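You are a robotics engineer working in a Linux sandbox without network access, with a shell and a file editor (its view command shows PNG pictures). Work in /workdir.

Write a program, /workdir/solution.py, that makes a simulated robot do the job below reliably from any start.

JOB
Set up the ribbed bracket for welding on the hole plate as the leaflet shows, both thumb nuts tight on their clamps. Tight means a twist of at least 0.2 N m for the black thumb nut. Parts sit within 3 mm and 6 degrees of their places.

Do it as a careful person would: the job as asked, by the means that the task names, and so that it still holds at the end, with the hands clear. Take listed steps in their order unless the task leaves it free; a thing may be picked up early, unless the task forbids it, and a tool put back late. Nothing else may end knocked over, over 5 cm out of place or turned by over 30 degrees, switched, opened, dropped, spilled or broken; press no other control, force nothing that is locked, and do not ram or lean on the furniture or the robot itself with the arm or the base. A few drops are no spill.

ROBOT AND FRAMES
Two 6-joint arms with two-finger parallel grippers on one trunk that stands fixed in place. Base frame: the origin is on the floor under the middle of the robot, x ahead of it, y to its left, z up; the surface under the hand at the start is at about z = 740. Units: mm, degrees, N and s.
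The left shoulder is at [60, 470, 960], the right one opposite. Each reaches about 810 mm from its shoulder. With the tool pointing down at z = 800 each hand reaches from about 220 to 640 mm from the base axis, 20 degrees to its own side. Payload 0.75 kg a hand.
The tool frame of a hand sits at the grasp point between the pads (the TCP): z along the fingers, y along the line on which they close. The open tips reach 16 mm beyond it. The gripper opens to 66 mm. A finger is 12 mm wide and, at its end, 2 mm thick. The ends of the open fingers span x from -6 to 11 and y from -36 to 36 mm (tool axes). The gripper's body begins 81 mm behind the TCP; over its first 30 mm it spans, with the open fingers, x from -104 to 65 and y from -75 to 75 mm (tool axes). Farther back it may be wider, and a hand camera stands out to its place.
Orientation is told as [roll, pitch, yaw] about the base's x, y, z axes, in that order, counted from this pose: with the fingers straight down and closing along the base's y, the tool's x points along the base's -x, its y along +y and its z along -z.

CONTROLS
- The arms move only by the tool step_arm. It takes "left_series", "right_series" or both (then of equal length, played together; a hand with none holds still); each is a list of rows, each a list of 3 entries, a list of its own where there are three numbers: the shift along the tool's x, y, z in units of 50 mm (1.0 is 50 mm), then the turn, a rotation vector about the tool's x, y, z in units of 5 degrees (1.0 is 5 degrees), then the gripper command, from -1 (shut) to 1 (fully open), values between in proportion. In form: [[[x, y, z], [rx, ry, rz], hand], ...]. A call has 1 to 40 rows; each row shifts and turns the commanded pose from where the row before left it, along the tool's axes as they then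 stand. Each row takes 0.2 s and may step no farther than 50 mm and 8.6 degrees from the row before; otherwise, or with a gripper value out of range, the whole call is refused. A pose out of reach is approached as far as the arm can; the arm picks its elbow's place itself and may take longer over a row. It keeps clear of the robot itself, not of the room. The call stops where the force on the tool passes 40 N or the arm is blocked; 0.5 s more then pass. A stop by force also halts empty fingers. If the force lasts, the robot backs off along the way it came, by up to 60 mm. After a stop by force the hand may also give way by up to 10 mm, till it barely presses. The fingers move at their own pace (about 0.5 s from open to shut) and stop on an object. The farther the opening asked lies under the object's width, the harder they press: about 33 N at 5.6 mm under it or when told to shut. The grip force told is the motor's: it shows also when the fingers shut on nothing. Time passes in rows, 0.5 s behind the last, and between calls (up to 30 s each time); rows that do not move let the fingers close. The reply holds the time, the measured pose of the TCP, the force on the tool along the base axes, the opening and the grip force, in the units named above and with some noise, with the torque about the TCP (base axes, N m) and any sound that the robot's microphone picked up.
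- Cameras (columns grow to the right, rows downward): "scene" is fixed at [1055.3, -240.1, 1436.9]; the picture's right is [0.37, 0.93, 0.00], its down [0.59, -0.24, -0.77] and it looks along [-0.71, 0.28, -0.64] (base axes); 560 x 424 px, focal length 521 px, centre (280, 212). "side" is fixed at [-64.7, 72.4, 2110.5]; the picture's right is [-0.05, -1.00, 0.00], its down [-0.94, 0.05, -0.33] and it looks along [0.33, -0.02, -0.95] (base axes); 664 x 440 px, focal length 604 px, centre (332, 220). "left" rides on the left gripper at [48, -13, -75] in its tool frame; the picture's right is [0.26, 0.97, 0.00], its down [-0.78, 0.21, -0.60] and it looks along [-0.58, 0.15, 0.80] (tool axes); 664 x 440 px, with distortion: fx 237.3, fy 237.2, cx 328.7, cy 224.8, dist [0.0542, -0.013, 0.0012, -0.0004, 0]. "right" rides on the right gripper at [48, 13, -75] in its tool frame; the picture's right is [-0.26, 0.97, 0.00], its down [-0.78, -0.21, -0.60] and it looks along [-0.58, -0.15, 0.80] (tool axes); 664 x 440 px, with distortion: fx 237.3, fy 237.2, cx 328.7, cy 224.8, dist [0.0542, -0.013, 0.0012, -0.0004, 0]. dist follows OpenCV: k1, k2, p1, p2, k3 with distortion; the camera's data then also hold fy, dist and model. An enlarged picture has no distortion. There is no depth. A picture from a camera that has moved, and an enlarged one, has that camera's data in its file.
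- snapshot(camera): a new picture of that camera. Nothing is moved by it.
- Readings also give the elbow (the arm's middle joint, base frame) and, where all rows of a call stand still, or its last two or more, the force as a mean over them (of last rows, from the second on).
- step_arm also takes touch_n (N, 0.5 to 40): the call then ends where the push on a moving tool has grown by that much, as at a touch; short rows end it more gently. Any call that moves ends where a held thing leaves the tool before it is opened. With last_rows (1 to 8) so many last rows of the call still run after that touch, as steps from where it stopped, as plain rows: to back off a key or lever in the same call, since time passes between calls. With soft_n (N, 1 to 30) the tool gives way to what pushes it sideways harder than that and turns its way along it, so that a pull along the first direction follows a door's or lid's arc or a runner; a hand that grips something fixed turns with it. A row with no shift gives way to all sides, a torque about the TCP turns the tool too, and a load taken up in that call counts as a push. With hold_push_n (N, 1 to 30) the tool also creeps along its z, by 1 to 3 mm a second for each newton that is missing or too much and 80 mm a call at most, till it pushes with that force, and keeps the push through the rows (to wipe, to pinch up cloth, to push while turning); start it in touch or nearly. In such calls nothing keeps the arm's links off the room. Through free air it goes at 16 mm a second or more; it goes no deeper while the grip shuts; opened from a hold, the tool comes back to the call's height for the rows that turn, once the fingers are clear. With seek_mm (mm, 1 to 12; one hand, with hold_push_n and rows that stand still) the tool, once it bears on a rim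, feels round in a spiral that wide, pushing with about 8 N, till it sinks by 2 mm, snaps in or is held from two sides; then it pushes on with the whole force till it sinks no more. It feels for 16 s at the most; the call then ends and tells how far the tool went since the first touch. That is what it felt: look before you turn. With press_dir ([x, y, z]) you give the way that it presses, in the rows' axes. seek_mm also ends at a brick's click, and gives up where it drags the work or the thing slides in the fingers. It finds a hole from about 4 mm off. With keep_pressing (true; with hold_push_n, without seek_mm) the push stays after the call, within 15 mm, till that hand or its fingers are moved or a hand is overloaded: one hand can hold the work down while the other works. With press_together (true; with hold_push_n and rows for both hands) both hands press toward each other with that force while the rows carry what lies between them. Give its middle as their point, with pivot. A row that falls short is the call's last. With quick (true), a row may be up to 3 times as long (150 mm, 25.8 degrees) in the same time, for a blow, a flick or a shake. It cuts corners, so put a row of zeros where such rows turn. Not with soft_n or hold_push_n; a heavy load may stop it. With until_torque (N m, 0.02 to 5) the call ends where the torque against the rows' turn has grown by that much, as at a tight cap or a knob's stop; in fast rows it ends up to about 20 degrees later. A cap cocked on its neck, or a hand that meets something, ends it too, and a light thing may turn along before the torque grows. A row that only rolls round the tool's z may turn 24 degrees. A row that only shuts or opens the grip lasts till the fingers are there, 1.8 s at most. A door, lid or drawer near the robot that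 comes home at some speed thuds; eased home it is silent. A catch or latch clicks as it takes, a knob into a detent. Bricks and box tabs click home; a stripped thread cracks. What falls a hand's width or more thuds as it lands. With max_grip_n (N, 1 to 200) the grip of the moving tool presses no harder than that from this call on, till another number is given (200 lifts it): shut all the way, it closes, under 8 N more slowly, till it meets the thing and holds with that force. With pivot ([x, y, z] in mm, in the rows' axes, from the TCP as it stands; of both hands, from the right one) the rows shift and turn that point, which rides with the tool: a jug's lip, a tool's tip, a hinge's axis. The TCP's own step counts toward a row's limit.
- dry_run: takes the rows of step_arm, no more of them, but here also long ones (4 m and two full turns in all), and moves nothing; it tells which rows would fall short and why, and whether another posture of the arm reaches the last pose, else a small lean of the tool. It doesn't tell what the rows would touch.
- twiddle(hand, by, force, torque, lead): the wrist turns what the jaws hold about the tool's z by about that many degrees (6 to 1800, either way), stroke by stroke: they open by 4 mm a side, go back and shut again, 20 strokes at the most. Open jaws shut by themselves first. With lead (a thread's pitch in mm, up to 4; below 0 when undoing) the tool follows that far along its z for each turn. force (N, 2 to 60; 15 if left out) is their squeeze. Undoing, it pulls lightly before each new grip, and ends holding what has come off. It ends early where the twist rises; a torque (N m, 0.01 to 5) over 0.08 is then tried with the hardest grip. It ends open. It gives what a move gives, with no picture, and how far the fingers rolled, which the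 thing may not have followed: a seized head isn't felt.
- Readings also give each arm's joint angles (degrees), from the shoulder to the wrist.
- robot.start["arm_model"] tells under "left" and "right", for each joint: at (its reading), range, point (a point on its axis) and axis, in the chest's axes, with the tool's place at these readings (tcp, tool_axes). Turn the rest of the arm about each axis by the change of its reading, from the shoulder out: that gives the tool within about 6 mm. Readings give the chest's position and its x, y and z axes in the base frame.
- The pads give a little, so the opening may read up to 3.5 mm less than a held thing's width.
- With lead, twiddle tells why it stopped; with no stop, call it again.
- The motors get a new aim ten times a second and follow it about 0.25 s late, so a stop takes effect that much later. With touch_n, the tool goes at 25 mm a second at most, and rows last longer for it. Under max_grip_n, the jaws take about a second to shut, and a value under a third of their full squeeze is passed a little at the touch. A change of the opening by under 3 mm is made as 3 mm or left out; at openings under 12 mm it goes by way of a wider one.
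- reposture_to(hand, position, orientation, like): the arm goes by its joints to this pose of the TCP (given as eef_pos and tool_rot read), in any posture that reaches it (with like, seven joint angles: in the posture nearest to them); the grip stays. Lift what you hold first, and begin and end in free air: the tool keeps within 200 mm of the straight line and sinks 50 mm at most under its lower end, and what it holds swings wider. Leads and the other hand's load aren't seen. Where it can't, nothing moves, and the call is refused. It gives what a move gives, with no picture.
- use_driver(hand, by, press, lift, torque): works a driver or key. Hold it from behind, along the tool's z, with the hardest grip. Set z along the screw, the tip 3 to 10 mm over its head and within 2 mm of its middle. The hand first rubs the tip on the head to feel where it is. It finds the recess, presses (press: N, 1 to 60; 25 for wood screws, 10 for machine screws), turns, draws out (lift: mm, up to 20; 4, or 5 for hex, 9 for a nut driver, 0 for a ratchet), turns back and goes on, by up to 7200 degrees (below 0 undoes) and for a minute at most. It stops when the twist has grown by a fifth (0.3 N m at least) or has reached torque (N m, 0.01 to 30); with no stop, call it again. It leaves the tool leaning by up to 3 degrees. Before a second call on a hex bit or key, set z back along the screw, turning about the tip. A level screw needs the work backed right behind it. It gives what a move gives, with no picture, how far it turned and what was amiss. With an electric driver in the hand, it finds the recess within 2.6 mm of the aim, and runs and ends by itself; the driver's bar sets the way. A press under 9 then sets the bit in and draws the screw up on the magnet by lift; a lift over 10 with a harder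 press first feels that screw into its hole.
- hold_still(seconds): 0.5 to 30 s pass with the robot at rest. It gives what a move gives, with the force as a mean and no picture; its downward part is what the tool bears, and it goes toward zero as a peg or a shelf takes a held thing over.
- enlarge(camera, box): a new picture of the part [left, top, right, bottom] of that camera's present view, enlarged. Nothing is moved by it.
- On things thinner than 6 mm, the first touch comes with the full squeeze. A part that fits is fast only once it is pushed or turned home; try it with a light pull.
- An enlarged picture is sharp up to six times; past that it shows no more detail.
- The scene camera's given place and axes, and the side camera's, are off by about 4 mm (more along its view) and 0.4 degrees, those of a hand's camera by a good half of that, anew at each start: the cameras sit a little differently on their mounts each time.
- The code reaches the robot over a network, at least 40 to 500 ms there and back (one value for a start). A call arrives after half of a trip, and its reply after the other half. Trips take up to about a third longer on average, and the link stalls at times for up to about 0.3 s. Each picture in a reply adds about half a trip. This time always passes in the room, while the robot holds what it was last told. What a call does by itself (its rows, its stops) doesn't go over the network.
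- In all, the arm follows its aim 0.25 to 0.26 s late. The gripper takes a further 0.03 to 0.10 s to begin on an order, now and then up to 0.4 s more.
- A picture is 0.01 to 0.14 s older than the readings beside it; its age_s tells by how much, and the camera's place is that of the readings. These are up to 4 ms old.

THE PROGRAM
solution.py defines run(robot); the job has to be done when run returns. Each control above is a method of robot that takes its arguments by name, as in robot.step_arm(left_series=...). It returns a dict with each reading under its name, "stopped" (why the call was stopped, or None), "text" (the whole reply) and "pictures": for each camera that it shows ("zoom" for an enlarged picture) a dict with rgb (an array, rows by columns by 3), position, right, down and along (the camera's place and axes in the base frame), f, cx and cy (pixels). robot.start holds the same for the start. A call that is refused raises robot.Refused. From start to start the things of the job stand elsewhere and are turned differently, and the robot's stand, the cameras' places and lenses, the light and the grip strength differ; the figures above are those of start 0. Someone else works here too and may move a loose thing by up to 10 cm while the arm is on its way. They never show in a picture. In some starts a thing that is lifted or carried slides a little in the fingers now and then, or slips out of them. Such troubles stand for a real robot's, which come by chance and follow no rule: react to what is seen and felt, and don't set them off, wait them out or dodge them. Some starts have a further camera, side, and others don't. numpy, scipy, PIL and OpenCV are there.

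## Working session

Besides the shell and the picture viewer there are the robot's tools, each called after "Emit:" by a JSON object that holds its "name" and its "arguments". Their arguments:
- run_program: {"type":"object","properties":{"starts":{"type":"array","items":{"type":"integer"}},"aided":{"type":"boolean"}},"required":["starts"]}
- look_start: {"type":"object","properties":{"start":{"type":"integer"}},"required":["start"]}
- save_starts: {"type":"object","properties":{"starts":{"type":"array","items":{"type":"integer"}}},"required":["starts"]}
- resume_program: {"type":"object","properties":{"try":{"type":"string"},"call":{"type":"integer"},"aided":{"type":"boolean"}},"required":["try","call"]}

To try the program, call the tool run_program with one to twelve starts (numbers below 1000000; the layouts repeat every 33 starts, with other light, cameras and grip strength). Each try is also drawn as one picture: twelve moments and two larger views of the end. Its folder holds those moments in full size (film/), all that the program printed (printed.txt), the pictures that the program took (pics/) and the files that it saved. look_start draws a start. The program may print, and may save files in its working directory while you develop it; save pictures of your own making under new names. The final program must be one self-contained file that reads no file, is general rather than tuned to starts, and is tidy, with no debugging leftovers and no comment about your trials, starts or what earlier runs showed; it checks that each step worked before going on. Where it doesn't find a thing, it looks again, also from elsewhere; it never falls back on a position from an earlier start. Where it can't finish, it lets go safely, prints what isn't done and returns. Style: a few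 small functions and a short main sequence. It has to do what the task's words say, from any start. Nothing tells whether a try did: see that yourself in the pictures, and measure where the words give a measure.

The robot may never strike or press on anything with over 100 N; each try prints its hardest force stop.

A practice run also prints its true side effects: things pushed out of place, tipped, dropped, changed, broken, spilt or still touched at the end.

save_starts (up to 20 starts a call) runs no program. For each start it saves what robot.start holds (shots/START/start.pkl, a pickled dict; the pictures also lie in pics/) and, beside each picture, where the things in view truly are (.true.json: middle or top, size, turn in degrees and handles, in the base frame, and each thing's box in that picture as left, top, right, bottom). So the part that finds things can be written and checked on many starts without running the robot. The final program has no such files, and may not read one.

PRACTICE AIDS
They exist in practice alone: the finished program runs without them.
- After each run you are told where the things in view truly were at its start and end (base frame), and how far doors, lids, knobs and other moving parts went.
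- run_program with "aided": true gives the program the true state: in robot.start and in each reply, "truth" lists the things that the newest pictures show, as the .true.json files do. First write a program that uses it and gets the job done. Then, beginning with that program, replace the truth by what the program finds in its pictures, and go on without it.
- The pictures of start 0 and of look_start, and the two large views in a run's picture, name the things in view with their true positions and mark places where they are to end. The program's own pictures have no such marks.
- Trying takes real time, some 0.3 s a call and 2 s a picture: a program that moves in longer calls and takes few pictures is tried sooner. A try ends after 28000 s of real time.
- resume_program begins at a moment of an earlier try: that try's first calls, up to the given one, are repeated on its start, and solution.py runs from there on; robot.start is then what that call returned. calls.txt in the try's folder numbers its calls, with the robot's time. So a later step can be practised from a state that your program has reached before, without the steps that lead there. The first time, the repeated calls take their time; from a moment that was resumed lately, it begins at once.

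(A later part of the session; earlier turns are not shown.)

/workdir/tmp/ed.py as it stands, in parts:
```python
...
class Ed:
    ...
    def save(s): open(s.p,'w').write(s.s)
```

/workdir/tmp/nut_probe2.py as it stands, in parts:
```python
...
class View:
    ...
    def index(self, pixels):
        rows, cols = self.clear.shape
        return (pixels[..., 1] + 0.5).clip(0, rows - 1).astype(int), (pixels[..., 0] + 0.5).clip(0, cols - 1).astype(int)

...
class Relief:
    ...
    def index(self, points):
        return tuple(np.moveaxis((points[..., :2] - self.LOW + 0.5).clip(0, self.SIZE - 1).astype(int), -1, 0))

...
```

View /workdir/tmp/lost_0.png

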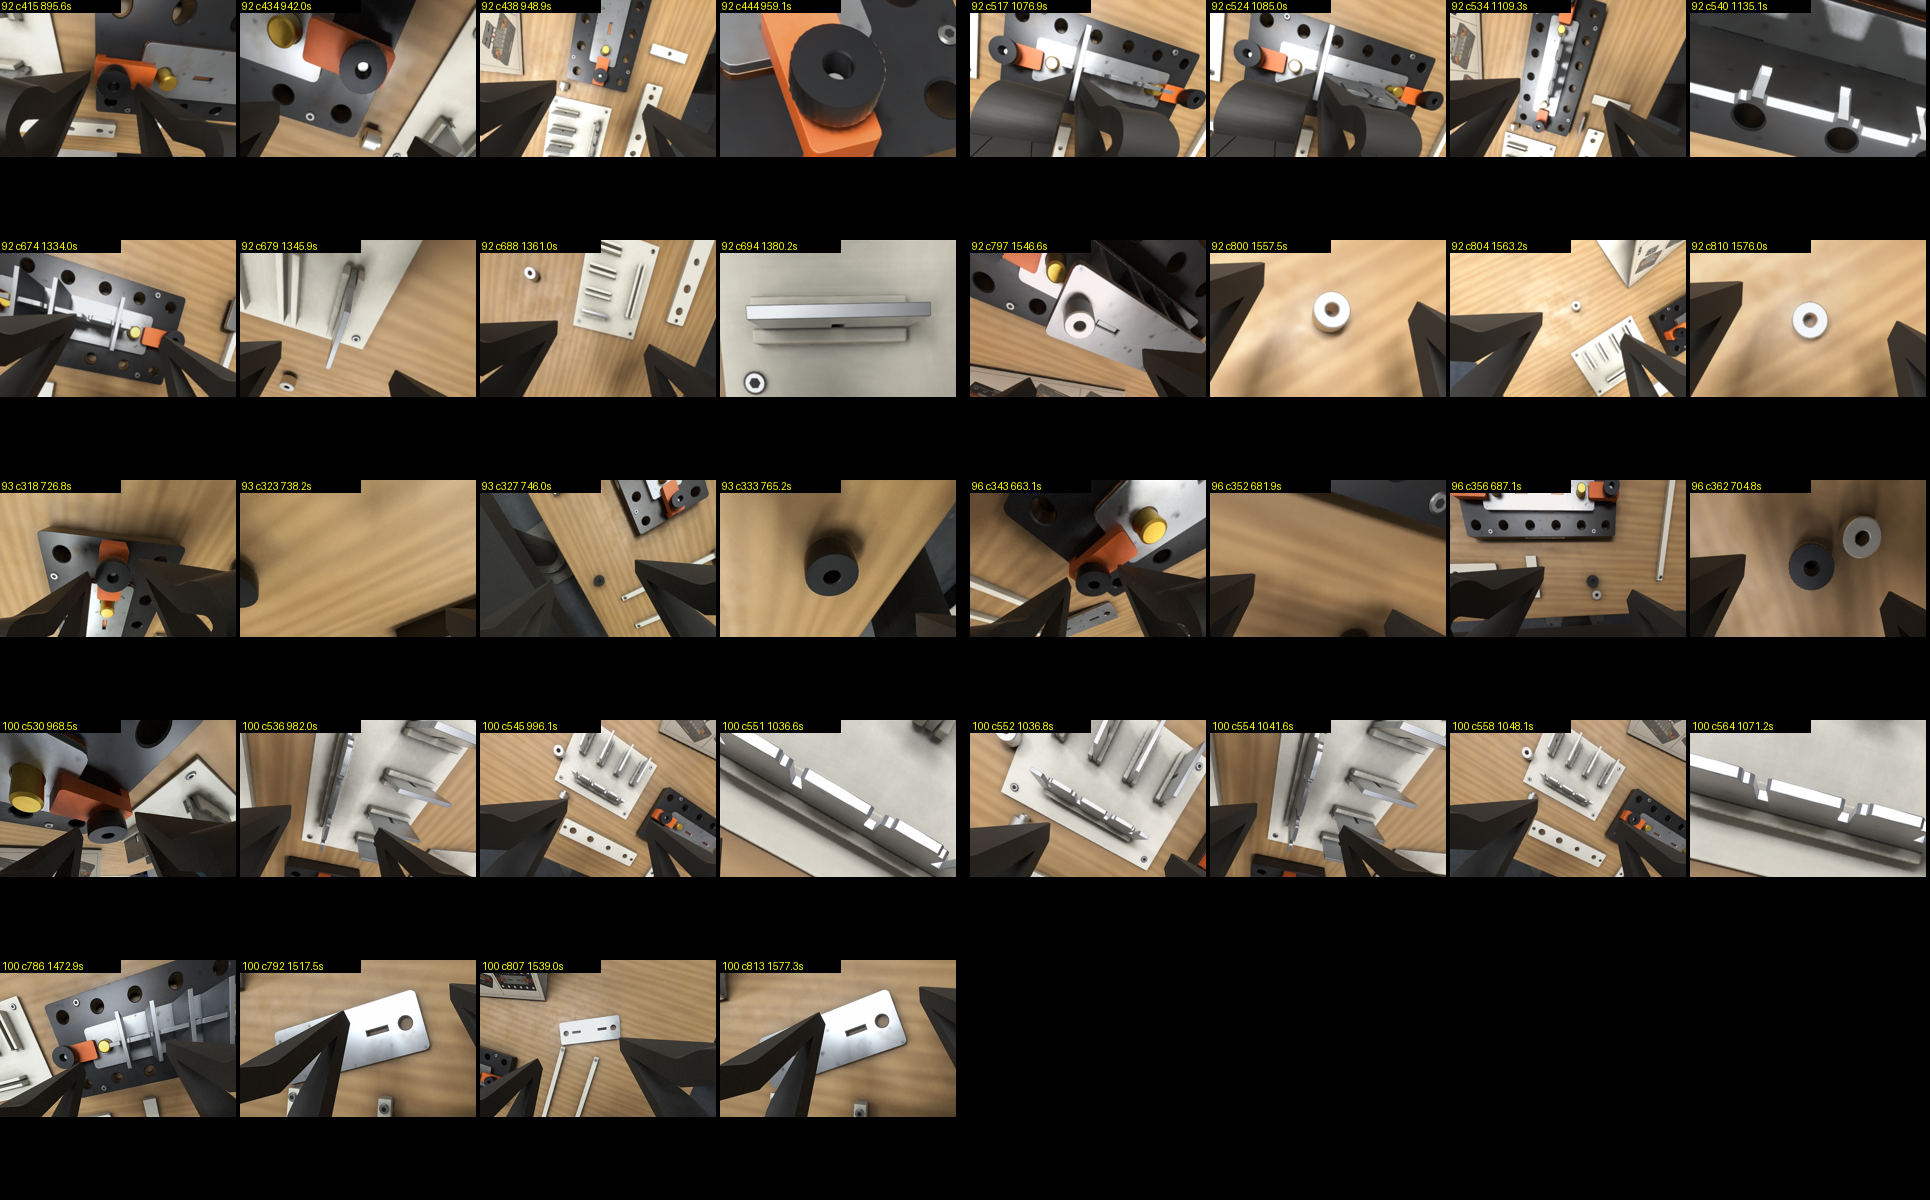

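View /workdir/tmp/lost_1.png

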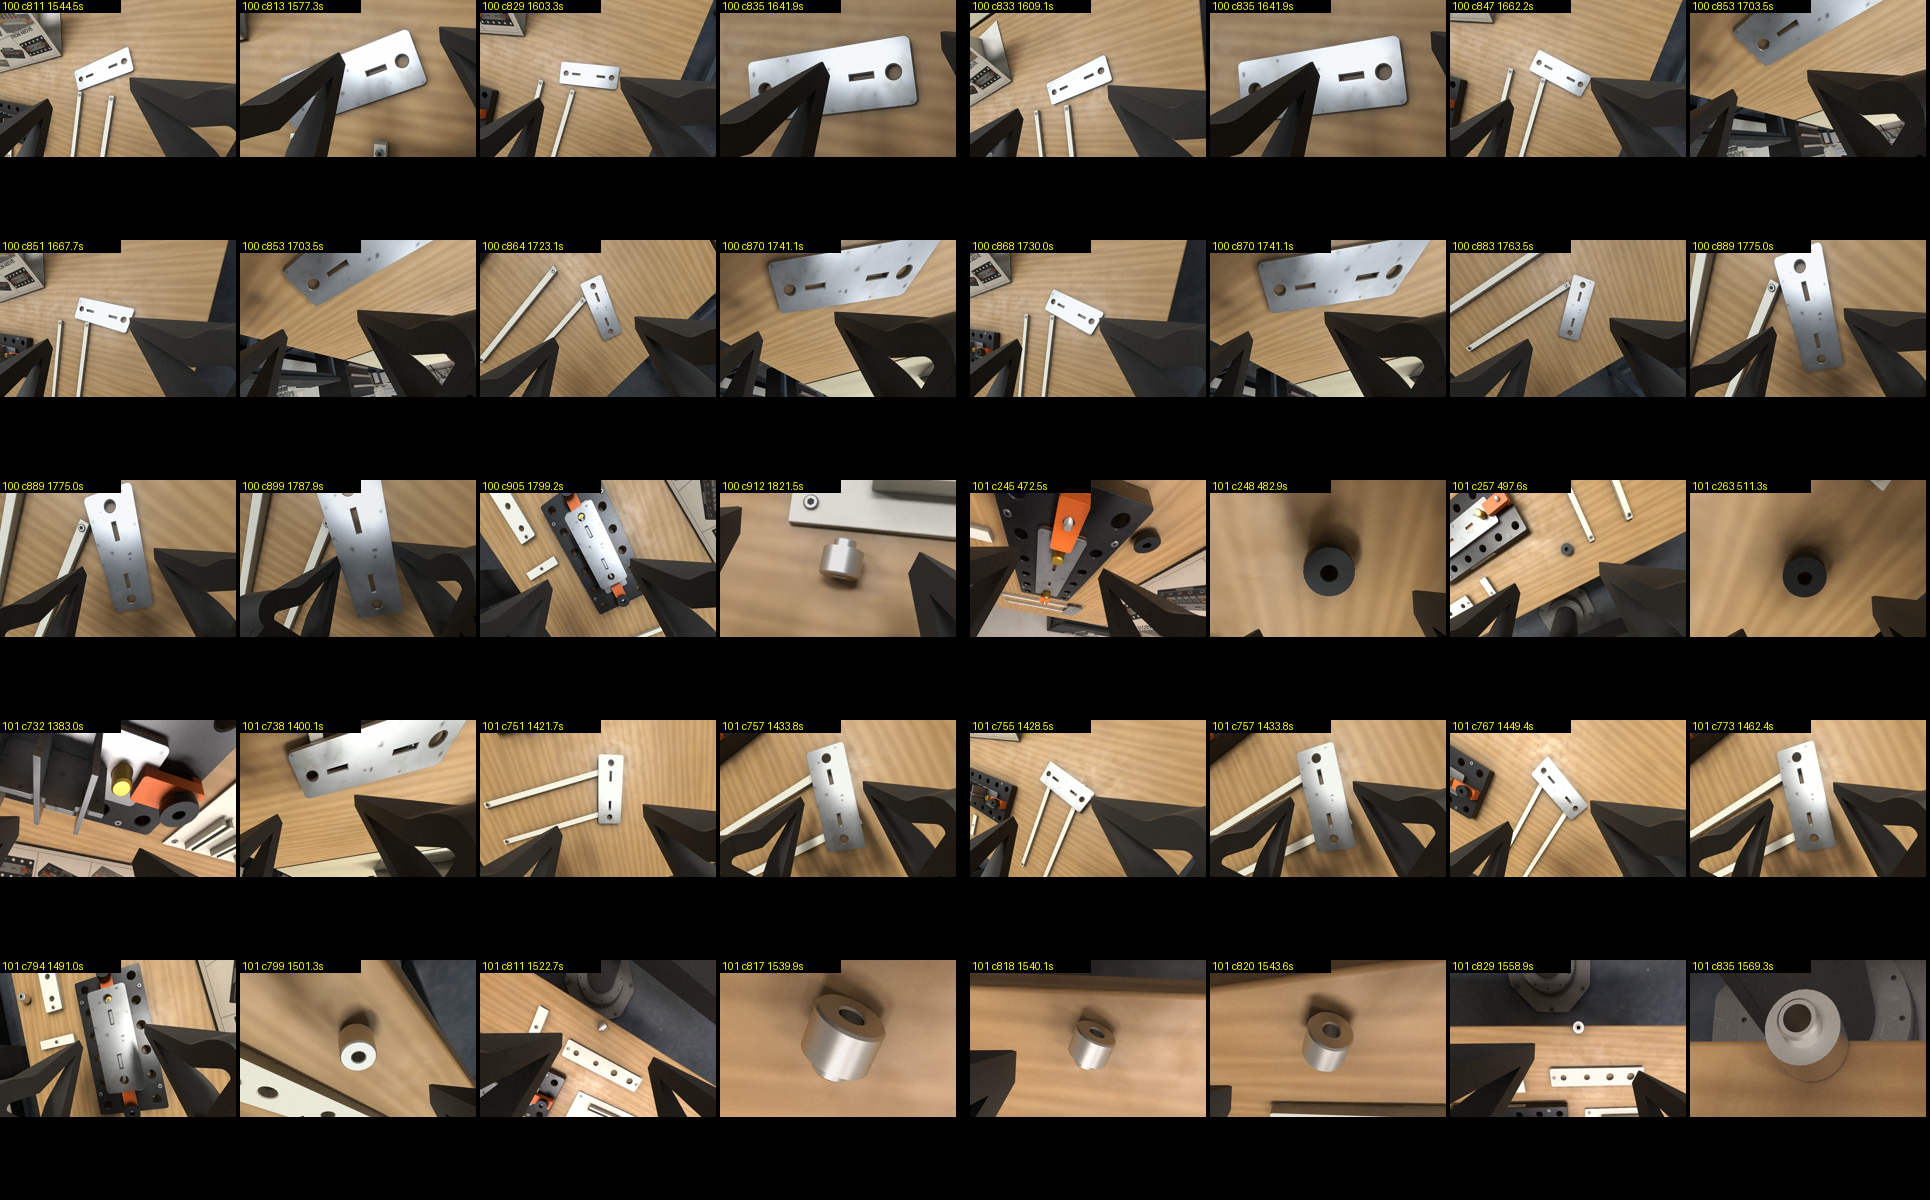

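```bash
cd /workdir; sed -n 897,913p runs/036_start100/calls.txt; echo; sed -n 522,541p runs/036_start92/calls.txt; echo; sed -n 799,812p runs/036_start101/calls.txt; sed -n 820,830p runs/036_start101/calls.txt; cat > tmp/lost3.py <<'EOF'
import glob,json,numpy as np
from PIL import Image, ImageDraw
want=[(100,(899,905,907,909)),(92,(524,534,536,538)),(101,(799,811,820,829)),(102,None)]
W=Image.new('RGB',(4*480,4*330))
for r,(s,cs) in enumerate(want):
    d=f'runs/036_start{s}'
    calls=[l.split() for l in open(d+'/calls.txt') if l[0].isdigit()]
    enl=[int(c[0]) for c in calls if c[3]=='enlarge']
    pics=sorted(glob.glob(d+'/pics/*_zoom.png'),key=lambda p:int(p.split('/')[-1].split('_')[0]))
    if cs is None:
        i=enl.index(585); cs=[enl[i-2],enl[i-1],enl[i],enl[i+3]]
    for c,n in enumerate(cs):
        im=Image.open(pics[enl.index(n)]).convert('RGB'); im.thumbnail((476,326)); D=ImageDraw.Draw(im); D.rectangle((0,0,70,12),fill='black'); D.text((2,0),f'{s} c{n}',fill='yellow')
        W.paste(im,(c*480,r*330))
W.save('tmp/lost_2.png')
EOF
python3 tmp/lost3.py
```

```text
897 1785.8 s step_arm
898 1787.8 s step_arm
899 1787.9 s enlarge
900 1793.8 s step_arm
901 1794.9 s step_arm
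902 1795.9 s step_arm
903 1796.8 s reposture_to
904 1799.1 s step_arm
905 1799.2 s enlarge
906 1802.3 s step_arm
907 1802.5 s enlarge
908 1806.6 s step_arm
909 1806.8 s enlarge
910 1814.7 s step_arm
911 1821.4 s step_arm
912 1821.5 s enlarge
913 1823.5 s step_arm

522 1083.5 s step_arm
523 1084.8 s step_arm
524 1085.0 s enlarge
525 1086.5 s step_arm
526 1087.9 s step_arm
527 1096.9 s step_arm
528 1098.8 s step_arm
529 1101.5 s step_arm
530 1102.3 s step_arm
531 1104.3 s step_arm
532 1106.3 s step_arm
533 1109.2 s step_arm
534 1109.3 s enlarge
535 1112.2 s step_arm
536 1112.4 s enlarge
537 1115.7 s step_arm
538 1115.9 s enlarge
539 1134.9 s step_arm
540 1135.1 s enlarge
541 1135.3 s enlarge

799 1501.3 s enlarge
800 1503.5 s step_arm
801 1505.2 s step_arm
802 1506.3 s step_arm
803 1507.4 s step_arm
804 1508.5 s step_arm
805 1510.8 s step_arm
806 1511.9 s step_arm
807 1513.0 s step_arm
808 1514.0 s reposture_to
809 1519.1 s step_arm
810 1522.5 s step_arm
811 1522.7 s enlarge
812 1525.6 s step_arm
820 1543.6 s enlarge
821 1545.7 s step_arm
822 1547.4 s step_arm
823 1548.5 s step_arm
824 1551.0 s step_arm
825 1552.1 s step_arm
826 1553.0 s reposture_to
827 1554.2 s step_arm
828 1558.8 s step_arm
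829 1558.9 s enlarge
830 1561.4 s step_arm
```

View /workdir/tmp/lost_2.png

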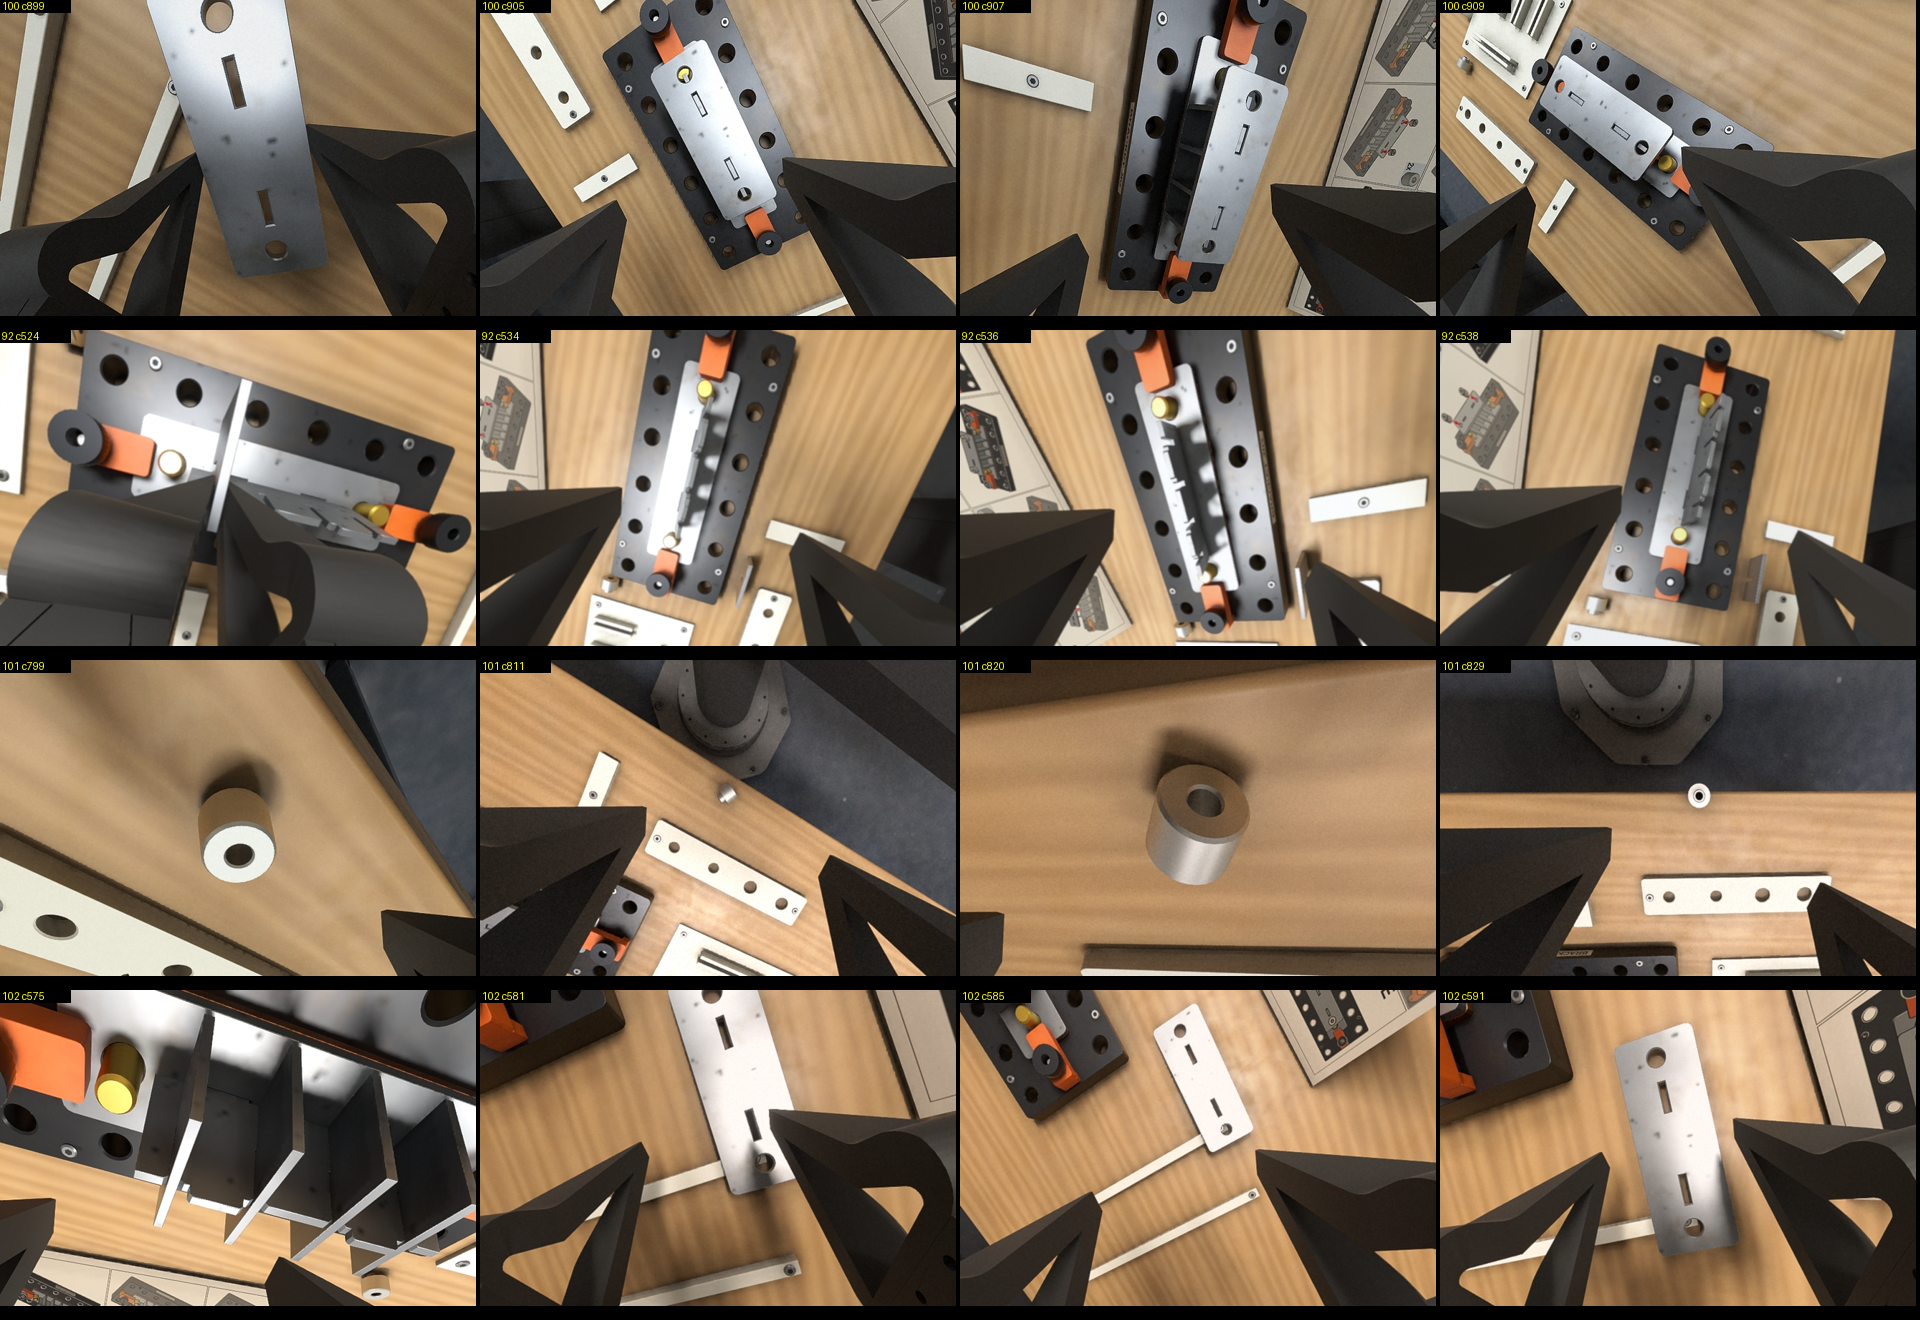

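```bash
cd /workdir; cmp solution.py runs/036_start103/solution.py && echo "identical to the tested file"; python3 -c "import solution; print(solution.run)"
```

```text
identical to the tested file
<function run at 0x7efd6a7d5da0>
```

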